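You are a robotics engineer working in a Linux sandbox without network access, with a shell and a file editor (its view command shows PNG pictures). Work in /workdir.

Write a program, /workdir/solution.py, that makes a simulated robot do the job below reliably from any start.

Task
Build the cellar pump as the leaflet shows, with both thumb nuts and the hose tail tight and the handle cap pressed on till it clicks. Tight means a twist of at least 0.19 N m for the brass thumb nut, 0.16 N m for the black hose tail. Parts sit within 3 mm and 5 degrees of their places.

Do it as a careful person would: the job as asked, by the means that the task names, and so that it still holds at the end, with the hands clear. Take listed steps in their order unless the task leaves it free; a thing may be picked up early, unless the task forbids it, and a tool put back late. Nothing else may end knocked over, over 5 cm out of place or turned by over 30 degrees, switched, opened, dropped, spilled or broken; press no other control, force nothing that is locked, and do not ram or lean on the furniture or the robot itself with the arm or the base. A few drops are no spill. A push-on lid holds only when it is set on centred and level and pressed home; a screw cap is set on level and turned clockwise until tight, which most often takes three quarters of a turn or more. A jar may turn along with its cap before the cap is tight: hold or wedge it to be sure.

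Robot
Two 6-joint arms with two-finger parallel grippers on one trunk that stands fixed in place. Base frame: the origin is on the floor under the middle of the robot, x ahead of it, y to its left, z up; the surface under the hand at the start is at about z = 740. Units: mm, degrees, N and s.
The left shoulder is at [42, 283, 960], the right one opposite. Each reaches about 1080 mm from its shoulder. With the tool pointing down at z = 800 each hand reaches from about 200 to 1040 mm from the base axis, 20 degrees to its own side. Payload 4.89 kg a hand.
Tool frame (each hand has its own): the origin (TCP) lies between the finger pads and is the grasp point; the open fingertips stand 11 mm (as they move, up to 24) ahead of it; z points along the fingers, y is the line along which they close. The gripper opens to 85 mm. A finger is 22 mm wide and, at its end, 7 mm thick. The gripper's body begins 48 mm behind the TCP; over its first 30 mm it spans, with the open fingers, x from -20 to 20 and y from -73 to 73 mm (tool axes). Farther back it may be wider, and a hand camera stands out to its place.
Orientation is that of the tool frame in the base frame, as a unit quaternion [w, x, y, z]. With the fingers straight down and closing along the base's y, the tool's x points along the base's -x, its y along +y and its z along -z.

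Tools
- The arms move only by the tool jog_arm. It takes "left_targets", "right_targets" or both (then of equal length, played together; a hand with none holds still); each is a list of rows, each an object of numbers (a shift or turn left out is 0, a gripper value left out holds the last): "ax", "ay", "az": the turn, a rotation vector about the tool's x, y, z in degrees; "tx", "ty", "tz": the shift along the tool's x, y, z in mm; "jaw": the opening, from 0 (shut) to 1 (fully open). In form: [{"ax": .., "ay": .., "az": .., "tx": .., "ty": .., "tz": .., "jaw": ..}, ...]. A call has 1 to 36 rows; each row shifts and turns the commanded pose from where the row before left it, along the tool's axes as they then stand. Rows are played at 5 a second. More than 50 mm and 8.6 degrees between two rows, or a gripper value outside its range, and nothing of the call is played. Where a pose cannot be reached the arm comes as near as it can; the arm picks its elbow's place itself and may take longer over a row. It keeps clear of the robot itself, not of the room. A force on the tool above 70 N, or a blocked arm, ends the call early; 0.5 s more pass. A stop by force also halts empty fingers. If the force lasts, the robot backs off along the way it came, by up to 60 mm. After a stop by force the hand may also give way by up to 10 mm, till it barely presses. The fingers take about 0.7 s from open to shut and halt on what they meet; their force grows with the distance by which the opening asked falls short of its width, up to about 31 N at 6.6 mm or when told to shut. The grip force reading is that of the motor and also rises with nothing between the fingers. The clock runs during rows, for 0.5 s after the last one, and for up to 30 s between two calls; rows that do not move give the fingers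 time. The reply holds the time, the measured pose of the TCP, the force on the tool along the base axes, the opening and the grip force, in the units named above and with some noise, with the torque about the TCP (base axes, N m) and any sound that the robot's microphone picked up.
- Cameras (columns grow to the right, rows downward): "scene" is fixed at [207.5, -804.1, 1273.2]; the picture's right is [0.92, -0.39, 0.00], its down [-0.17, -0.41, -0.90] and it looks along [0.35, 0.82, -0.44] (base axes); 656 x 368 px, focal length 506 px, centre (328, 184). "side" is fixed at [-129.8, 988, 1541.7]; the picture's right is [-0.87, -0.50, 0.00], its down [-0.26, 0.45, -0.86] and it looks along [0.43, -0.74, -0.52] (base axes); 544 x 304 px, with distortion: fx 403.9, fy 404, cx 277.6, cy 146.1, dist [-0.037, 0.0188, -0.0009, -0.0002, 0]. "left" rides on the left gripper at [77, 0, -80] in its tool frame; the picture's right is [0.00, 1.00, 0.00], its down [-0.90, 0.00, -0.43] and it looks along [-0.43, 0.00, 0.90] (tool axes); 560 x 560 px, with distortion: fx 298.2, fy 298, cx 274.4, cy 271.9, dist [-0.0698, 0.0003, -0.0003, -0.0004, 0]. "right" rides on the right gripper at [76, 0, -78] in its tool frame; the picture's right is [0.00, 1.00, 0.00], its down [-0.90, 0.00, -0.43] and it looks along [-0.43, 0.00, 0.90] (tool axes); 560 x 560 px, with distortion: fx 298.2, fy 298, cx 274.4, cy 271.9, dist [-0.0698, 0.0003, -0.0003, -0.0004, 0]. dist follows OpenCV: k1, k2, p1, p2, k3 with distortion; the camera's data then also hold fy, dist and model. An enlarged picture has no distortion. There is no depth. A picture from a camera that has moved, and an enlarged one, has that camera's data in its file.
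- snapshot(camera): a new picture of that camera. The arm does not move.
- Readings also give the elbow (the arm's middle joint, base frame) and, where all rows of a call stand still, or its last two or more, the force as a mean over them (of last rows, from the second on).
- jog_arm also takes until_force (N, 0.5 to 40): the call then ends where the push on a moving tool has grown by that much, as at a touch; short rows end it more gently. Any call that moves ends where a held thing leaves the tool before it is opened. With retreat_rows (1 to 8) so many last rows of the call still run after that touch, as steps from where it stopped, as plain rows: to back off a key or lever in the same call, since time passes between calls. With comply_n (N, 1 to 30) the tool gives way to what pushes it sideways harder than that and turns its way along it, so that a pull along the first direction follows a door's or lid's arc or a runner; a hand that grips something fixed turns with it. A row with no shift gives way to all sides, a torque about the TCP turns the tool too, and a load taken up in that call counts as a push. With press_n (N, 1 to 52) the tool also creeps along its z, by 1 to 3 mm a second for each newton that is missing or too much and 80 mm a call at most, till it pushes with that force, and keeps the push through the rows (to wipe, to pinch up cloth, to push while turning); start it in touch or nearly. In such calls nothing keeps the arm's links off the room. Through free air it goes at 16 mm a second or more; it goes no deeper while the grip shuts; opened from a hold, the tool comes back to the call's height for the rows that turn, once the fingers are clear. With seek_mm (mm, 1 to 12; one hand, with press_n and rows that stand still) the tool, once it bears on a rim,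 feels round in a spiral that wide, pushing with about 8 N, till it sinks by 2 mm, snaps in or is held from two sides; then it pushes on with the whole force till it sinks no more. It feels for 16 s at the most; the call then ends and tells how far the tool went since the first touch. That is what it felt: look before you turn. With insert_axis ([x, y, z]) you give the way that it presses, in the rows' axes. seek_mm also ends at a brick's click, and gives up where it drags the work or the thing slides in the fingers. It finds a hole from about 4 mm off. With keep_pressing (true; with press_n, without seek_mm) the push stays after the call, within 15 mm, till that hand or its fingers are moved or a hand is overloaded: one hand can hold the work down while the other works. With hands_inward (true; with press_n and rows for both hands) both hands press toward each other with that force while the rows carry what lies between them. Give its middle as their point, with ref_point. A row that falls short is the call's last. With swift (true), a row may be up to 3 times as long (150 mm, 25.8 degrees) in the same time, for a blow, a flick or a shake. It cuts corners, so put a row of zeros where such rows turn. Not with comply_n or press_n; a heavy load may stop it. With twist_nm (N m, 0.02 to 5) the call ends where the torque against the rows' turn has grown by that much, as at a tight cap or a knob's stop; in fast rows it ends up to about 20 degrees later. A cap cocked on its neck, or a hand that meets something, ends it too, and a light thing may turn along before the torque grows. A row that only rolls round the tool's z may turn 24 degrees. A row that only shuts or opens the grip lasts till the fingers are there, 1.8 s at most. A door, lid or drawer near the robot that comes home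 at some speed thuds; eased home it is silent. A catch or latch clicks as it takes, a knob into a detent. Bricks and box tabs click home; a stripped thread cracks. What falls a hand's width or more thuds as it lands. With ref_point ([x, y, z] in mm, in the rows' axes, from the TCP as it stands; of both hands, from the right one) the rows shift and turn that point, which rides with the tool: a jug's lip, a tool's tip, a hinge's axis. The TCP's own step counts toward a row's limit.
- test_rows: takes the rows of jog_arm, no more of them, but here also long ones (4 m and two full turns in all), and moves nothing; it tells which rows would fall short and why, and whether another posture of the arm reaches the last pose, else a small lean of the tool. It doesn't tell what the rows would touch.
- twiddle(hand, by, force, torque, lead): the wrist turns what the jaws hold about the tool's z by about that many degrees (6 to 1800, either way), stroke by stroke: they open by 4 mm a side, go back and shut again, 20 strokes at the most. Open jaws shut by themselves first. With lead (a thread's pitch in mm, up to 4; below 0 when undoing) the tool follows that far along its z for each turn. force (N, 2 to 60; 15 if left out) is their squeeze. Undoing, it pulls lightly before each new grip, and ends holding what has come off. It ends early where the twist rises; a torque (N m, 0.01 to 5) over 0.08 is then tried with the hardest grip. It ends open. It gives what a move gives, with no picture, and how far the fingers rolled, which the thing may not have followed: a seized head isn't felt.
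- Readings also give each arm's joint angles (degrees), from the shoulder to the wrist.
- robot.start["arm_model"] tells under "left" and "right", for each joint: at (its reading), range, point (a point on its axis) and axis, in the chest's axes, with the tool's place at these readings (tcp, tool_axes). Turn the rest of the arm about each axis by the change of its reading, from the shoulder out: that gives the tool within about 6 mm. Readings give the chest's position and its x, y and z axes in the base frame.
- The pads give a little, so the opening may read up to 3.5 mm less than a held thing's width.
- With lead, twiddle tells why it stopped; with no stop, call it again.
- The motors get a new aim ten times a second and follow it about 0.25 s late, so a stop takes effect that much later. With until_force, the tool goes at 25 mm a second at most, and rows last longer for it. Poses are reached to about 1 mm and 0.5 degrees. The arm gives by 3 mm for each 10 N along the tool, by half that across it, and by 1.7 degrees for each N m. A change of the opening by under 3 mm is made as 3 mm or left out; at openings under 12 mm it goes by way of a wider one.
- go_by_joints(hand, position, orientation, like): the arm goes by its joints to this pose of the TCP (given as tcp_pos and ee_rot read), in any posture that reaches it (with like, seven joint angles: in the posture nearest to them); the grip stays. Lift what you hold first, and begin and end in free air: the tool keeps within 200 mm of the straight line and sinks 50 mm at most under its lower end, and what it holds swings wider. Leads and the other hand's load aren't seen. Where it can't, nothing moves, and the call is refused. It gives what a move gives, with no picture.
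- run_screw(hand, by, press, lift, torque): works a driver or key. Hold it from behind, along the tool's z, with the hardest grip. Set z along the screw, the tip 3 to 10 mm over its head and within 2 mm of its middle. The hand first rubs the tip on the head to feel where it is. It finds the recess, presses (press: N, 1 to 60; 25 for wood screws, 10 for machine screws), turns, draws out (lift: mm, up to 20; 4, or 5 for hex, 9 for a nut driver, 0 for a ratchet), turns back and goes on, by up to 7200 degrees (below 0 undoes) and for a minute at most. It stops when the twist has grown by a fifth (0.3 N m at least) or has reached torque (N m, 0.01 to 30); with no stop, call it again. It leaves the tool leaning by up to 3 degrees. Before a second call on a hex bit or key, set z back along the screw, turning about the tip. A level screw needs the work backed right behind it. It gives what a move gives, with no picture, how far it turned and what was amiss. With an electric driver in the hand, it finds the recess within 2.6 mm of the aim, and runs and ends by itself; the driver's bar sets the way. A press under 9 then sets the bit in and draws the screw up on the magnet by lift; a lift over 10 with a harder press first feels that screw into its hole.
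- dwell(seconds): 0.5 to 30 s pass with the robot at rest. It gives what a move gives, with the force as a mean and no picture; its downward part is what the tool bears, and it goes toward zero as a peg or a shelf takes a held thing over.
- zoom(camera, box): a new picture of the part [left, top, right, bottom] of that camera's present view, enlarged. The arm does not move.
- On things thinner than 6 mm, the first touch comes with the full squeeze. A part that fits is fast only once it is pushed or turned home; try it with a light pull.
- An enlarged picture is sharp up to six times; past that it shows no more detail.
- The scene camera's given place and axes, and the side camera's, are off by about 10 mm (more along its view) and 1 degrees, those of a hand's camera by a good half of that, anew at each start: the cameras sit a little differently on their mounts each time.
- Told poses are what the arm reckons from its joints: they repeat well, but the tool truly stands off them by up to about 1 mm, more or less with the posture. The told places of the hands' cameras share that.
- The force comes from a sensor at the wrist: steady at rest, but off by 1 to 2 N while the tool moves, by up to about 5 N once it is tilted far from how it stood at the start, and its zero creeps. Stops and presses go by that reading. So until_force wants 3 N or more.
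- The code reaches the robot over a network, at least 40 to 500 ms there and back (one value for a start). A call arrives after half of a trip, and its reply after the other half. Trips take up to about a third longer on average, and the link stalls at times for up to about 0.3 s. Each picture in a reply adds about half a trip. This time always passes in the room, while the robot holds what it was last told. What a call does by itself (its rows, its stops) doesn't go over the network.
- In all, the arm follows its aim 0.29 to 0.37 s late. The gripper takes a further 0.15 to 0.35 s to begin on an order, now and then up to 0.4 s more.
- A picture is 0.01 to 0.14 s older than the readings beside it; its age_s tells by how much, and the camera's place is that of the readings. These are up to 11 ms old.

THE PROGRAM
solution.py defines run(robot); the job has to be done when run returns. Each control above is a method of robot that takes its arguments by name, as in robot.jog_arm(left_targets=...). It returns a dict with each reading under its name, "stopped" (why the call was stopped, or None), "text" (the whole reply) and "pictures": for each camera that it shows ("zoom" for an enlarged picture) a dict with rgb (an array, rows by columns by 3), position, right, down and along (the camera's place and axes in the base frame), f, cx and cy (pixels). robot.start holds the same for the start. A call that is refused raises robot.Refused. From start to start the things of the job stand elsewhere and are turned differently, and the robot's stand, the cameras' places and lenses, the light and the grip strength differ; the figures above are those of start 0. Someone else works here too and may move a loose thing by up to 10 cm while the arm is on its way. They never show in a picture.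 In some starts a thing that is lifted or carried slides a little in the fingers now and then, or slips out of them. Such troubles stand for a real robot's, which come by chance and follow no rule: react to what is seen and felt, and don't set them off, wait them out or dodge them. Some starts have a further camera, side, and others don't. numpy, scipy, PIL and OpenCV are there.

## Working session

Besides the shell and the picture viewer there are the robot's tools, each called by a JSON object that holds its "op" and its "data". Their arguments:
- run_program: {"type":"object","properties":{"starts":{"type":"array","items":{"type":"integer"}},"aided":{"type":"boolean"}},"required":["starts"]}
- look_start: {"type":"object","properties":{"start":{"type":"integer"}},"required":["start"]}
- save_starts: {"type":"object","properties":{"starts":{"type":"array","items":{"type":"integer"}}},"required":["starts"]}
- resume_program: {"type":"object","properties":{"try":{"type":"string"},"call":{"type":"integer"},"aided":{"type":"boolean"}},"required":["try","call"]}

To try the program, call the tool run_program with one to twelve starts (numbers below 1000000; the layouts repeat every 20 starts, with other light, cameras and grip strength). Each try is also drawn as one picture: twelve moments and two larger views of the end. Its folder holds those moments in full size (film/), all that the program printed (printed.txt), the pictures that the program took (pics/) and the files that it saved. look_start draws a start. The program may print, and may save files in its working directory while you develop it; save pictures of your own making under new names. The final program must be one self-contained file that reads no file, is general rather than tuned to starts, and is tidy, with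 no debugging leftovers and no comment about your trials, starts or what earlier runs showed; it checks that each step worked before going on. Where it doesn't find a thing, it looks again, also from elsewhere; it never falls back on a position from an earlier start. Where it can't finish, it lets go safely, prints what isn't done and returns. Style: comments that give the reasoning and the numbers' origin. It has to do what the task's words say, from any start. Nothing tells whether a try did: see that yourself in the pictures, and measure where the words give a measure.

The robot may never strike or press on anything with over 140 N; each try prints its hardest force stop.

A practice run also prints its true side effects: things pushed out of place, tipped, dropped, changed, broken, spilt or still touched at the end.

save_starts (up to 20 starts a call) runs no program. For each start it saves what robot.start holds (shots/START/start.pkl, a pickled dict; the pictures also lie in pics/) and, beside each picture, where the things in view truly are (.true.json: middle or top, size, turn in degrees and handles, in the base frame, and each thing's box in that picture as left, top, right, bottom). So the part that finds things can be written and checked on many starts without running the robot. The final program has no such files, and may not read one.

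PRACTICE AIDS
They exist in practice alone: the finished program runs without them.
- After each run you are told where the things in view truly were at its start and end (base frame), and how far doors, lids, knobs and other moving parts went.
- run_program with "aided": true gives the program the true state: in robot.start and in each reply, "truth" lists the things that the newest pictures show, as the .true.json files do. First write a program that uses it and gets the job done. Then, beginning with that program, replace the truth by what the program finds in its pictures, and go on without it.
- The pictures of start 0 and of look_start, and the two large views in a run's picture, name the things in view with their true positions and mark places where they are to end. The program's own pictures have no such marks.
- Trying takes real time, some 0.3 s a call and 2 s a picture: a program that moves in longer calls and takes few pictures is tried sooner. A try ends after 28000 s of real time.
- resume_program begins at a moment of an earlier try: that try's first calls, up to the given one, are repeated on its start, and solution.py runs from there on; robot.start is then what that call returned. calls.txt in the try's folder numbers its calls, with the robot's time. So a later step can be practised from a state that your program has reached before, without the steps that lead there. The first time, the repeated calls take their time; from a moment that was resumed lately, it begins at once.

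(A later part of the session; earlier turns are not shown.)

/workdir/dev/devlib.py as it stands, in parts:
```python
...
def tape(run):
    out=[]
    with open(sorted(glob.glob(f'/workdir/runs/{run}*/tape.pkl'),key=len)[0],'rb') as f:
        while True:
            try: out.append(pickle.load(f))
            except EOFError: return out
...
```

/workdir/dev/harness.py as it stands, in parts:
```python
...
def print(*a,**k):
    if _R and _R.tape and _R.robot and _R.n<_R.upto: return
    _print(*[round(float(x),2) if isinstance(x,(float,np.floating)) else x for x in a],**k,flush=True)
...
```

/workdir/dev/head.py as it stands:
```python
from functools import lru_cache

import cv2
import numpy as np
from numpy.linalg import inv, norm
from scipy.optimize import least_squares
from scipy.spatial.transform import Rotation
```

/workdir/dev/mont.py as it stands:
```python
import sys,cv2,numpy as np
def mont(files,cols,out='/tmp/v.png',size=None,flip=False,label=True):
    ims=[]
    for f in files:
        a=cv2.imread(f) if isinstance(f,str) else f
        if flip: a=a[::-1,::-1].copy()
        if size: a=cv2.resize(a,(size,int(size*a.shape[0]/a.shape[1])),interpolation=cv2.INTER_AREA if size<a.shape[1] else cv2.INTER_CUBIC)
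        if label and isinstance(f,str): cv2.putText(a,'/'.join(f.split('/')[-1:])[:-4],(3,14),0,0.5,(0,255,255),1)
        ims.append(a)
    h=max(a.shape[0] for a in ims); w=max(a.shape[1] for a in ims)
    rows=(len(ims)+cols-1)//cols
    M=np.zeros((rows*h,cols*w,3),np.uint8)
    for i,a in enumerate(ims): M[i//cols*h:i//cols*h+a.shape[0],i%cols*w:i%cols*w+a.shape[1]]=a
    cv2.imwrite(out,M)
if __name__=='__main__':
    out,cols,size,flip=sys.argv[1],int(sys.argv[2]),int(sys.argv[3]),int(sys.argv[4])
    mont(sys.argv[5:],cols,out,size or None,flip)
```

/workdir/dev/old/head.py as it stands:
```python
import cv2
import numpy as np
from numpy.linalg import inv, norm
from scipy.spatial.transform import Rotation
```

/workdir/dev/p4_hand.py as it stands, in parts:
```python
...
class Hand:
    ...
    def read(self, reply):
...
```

View /tmp/v.png

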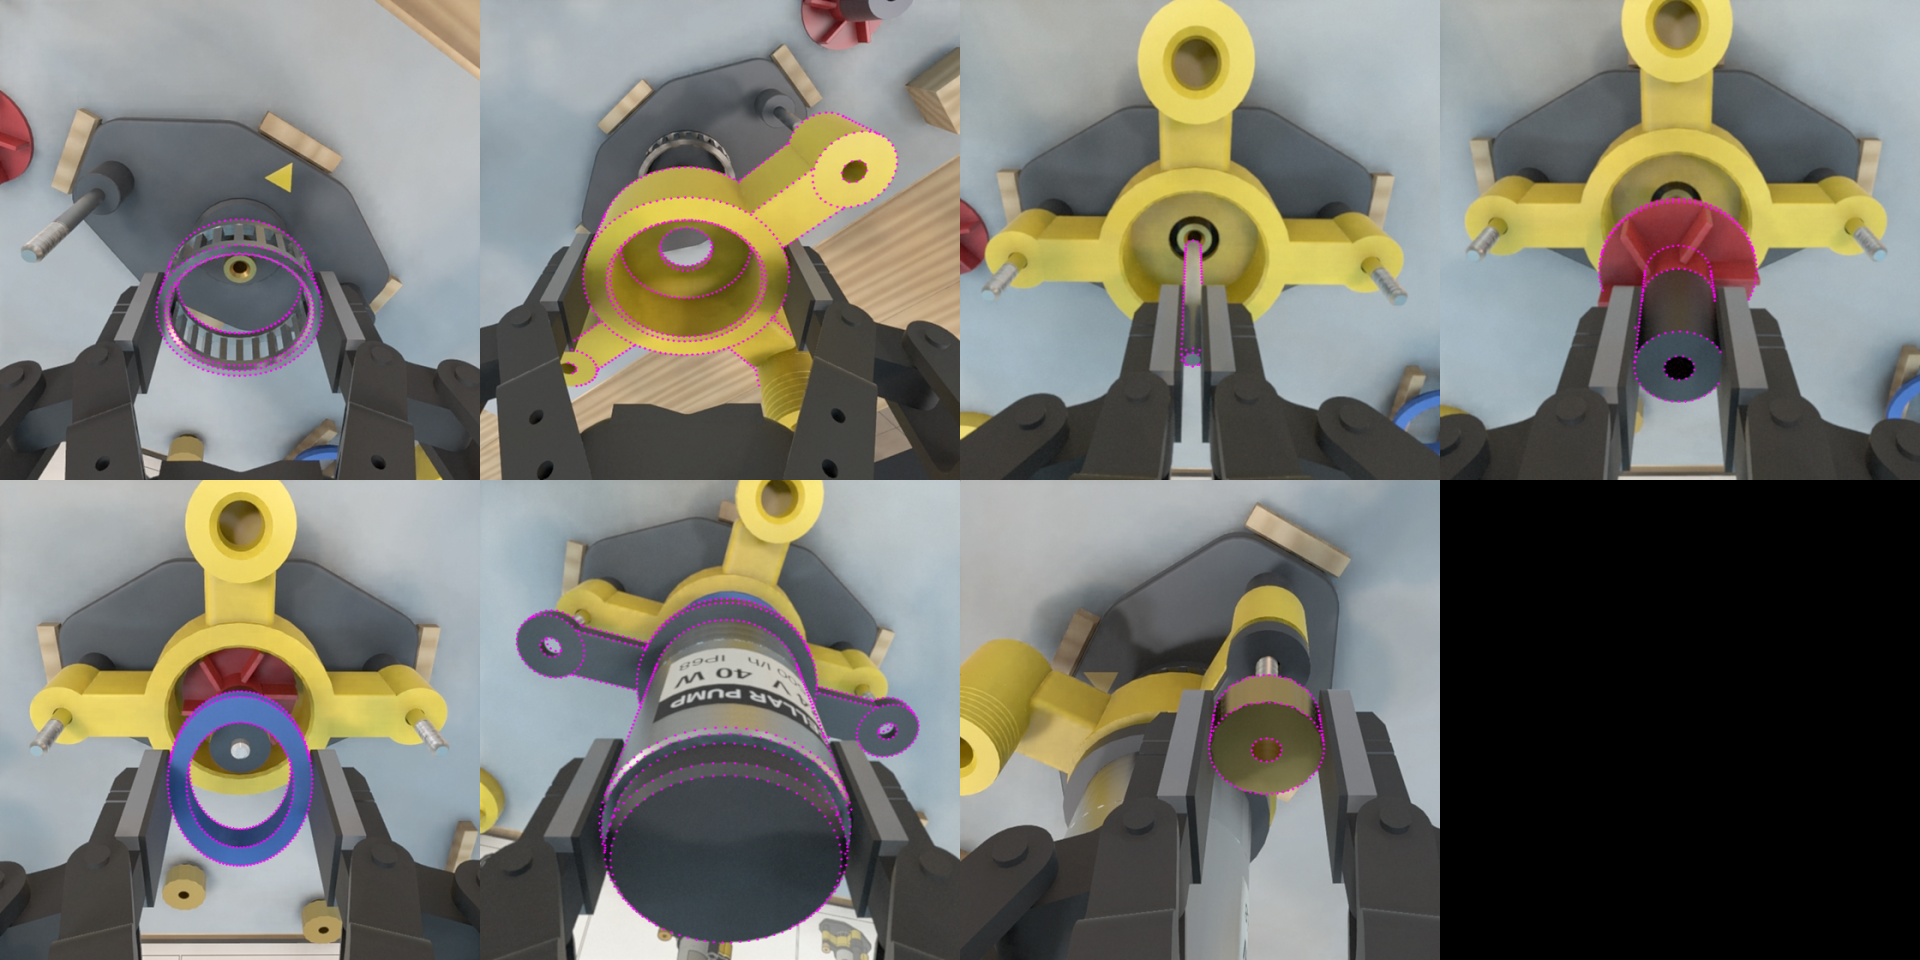

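```bash
cd /workdir; python3 - <<'E'
exec(open('/workdir/dev/devlib.py').read())
t=tape('014')
last=None
k=0
for i,(n,kw,r) in enumerate(t):
    if n=='skip' or 't' not in r: continue
    rows=kw.get('left_targets') or kw.get('right_targets') or []
    if last is not None and k<40:
        k+=1
        print(i,round(r['t']-last,2),len(rows),''.join('J' if list(x)==['jaw'] else 's' if list(x)==['tx'] else 'm' for x in rows),{a:b for a,b in kw.items() if 'targets' not in a},r['left_gripper_force'],r['left_finger_gap'],r['stopped'])
    last=r['t']
E
grep -n "turned" runs/014_start4/printed.txt | sed -n '24,32p;54,100p' | cut -c1-120
```

```text
222 434.7 25 mmmmmmmmmmmmmmmmmmmmmmmms {} 24.8 26.1 None
223 1.2 2 ms {} 24.4 26.1 None
224 5.9 25 mmmmmmmmmmmmmmmmmmmmmmmms {} 24.3 26.1 None
225 1.9 6 mmmmms {} 25.0 26.1 None
228 2.2 2 ms {} 24.5 26.1 None
229 1.0 2 ms {} 24.9 26.1 None
230 1.1 2 ms {} 25.1 26.1 None
231 1.1 2 ms {} 24.6 26.1 None
232 1.1 2 ms {} 24.7 26.1 None
233 3.3 13 mmmmmmmmmmmms {'until_force': 5} 25.0 26.1 None
234 1.7 9 mmmmmmmms {'until_force': 6} 24.9 26.1 stopped in row 6 (left hand): the force on the tool changed by as much as was asked; the commanded pose now lies on the row's line, as far along as the tool got
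235 3.7 10 JmmmmmsJss {} 24.7 26.1 None
236 2.9 11 mmmmmmmmsss {'twist_nm': 0.12} 24.7 26.1 None
237 3.9 10 JmmmmmsJss {} 25.3 25.5 None
238 3.2 11 mmmmmmmmsss {'twist_nm': 0.12} 25.0 25.5 None
239 4.0 10 JmmmmmsJss {} 24.4 25.5 None
240 3.0 12 mmmmmmmmmsss {'twist_nm': 0.12} 24.1 25.5 None
241 3.7 10 JmmmmmsJss {} 24.4 26.1 None
242 2.9 11 mmmmmmmmsss {'twist_nm': 0.12} 25.1 26.1 None
243 3.9 10 JmmmmmsJss {} 24.5 25.5 None
244 3.9 12 mmmmmmmmmsss {'twist_nm': 0.12} 24.7 25.2 None
245 3.7 10 JmmmmmsJss {} 24.9 25.5 None
246 3.1 12 mmmmmmmmmsss {'twist_nm': 0.12} 24.9 25.5 None
247 3.9 10 JmmmmmsJss {} 25.0 26.1 None
248 3.1 12 mmmmmmmmmsss {'twist_nm': 0.12} 24.6 26.1 None
249 4.1 10 JmmmmmsJss {} 25.4 25.5 None
250 2.9 11 mmmmmmmmsss {'twist_nm': 0.12} 24.8 25.2 None
251 4.3 10 JmmmmmsJss {} 24.6 25.5 None
252 3.0 12 mmmmmmmmmsss {'twist_nm': 0.12} 24.7 25.5 None
253 3.9 10 JmmmmmsJss {} 25.0 26.1 None
254 3.1 12 mmmmmmmmmsss {'twist_nm': 0.12} 24.7 26.1 None
255 3.9 10 JmmmmmsJss {} 24.3 25.5 None
256 3.1 12 mmmmmmmmmsss {'twist_nm': 0.12} 24.4 25.2 None
257 4.1 10 JmmmmmsJss {} 25.8 25.5 None
258 3.1 12 mmmmmmmmmsss {'twist_nm': 0.12} 24.8 25.5 None
259 3.9 10 JmmmmmsJss {} 25.1 26.1 None
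260 3.1 12 mmmmmmmmmsss {'twist_nm': 0.12} 24.8 26.1 None
261 4.1 10 JmmmmmsJss {} 24.4 25.2 None
262 2.9 11 mmmmmmmmsss {'twist_nm': 0.12} 25.1 25.2 None
263 4.1 10 JmmmmmsJss {} 24.8 25.5 None
31:#282   turned 1920.02 79.89 twist -0.03 [-0.5 -0.6 -0.3] 25.5 843.5
32:#284   turned 2000.21 80.04 twist -0.02 [-0.5  0.2 -0.4] 26.1 843.6
33:#286   turned 2080.15 80.04 twist -0.02 [-0.6 -0.4 -0.7] 25.2 843.5
34:#288   turned 2160.2 79.89 twist -0.02 [-0.3 -0.3 -0.5] 25.5 842.8
50:#315   turned 80.4 80.15 twist 0.01 [2.9 1.5 0.3] 26.1 848.8
51:#317   turned 160.45 79.95 twist -0.03 [-0.8 -0.7  0.3] 25.5 848.7
52:#319   turned 240.44 80.05 twist 0.01 [-0.5 -0.6  0.6] 25.5 848.3
53:#321   turned 320.84 80.31 twist 0.04 [-3.3 -1.7  1.4] 26.1 848.5
54:#323   turned 401.1 80.05 twist 0.0 [-0.6  0.1  0.5] 25.2 848.3
77:#367   turned 2145.51 59.96 twist -0.11 [-0.4  0.3  0.5] 25.5 843.2
82:#368   turned 2150.06 64.5 twist 0.12 [2.3 1.8 0.6] 25.5 843.2
83:#369   turned 2154.73 69.18 twist 0.09 [2.8 1.2 0.2] 25.5 843.2
84:#370   turned 2159.45 73.9 twist 0.08 [-0.8 -0.2  0.6] 25.5 843.2
85:#371   turned 2164.37 78.82 twist 0.09 [-0.7  0.1  3.5] 25.5 843.2
86:#373   turned 2168.99 4.52 twist 0.07 [-0.9 -0.4  1.6] 26.1 842.7
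87:#374   turned 2174.06 9.59 twist 0.07 [-1.2 -0.3  0.6] 26.1 842.7
88:#375   turned 2179.15 14.68 twist 0.08 [-0.9  0.   0.8] 26.1 842.7
89:#376   turned 2184.37 19.9 twist 0.03 [2.9 2.  0.2] 25.5 842.6
90:#377   turned 2189.11 24.64 twist 0.14 [-0.9  2.9  0. ] 25.2 842.6
91:#378   turned 2194.18 29.71 twist 0.08 [-1.3 -0.7  0.9] 25.2 842.6
92:#379   turned 2199.21 34.74 twist 0.07 [-1.7 -0.5  0.4] 25.2 842.6
93:#380   turned 2203.99 39.52 twist 0.08 [-0.5  0.1 -2.8] 25.2 842.6
94:#381   turned 2208.94 44.47 twist 0.13 [-1.3 -0.4 -2.5] 25.2 842.6
95:#382   turned 2213.97 49.5 twist 0.12 [-1.5 -0.3 -3.3] 25.2 842.7
96:#383   turned 2218.86 54.39 twist 0.13 [ 2.1  1.  -0.2] 25.2 842.8
97:#384   turned 2223.85 59.39 twist 0.12 [-1.4 -0.5  0.1] 25.2 842.8
98:#385   turned 2228.81 64.34 twist 0.13 [-1.3 -0.2  0.4] 25.2 842.8
99:#386   turned 2234.06 69.59 twist 0.19 [ 2.   1.2 -0.8] 25.2 842.8
100:#387   turned 2238.88 74.41 twist 0.19 [-0.9  0.1 -0.1] 25.2 842.8
101:#388   turned 2243.85 79.38 twist 0.14 [-0.4 -0.4  0.5] 25.2 842.8
102:#390   turned 2248.67 4.98 twist 0.1 [-0.3  0.1  3.5] 26.1 844.1
103:#391   turned 2253.64 9.95 twist 0.08 [-0.5  0.3  2.9] 25.5 843.9
104:#392   turned 2259.05 15.35 twist 0.01 [1.4 1.5 3.5] 25.2 843.7
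105:#393   turned 2263.91 20.22 twist 0.14 [0.  0.2 4. ] 25.2 843.6
106:#394   turned 2268.43 24.73 twist 0.22 [-1.8  1.9  4.9] 25.2 843.5
107:#395   turned 2273.15 29.46 twist 0.22 [2.5 1.2 2.3] 25.2 843.5
108:#396   turned 2278.11 34.42 twist 0.2 [-0.9 -0.1  4.2] 25.5 843.5
109:#397   turned 2283.14 39.44 twist 0.17 [-0.3 -0.9  2.8] 25.5 843.4
110:#398   turned 2288.0 44.31 twist 0.18 [0.  0.1 2.2] 26.1 843.2
111:#399   turned 2293.2 49.5 twist 0.11 [-0.3 -0.1  2.8] 26.1 842.7
112:#400   turned 2298.25 54.55 twist 0.06 [-0.1  0.4  2.8] 25.5 842.5
113:#401   turned 2303.24 59.54 twist 0.08 [ 0.  -0.1  3.5] 25.2 842.3
114:#402   turned 2308.2 64.5 twist 0.29 [-0.7  0.4  0.9] 25.2 842.2
115:#403   turned 2310.2 66.51 twist 0.33 [-0.9  0.   0.6] 25.2 842.2
121:#411   turned 2161.07 0.87 twist -0.19 [-0.6 -0.8  0.3] 25.5 842.8
122:#412   turned 2165.42 5.22 twist 0.03 [ 0.3 -0.7  0. ] 25.2 842.8
123:#413   turned 2169.63 9.43 twist 0.15 [ 0.2  0.  -0.3] 25.2 842.8
124:#414   turned 2174.0 13.8 twist 0.19 [-0.8  2.1  0.3] 25.2 842.8
125:#415   turned 2178.63 18.43 twist 0.17 [ 1.6  3.2 -0.4] 25.2 842.8
126:#416   turned 2183.47 23.27 twist 0.16 [ 3.6  0.2 -0.3] 25.2 842.8
127:#417   turned 2187.96 27.76 twist 0.2 [-1.6  2.5  0.2] 25.2 842.8
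128:#418   turned 2192.85 32.65 twist 0.2 [-0.5  2.2  0. ] 25.2 842.7
129:#419   turned 2197.71 37.51 twist 0.24 [-0.1  0.3 -0.2] 25.2 842.7
130:#420   turned 2202.57 42.37 twist 0.27 [-1.1 -0.2  0.3] 25.2 842.6
131:#421   turned 2204.28 44.08 twist 0.26 [ 2.6  0.3 -0.7] 25.5 842.6
136:#429   turned 2315.07 4.77 twist 0.15 [-2.   0.1  0.7] 25.2 842.5
```

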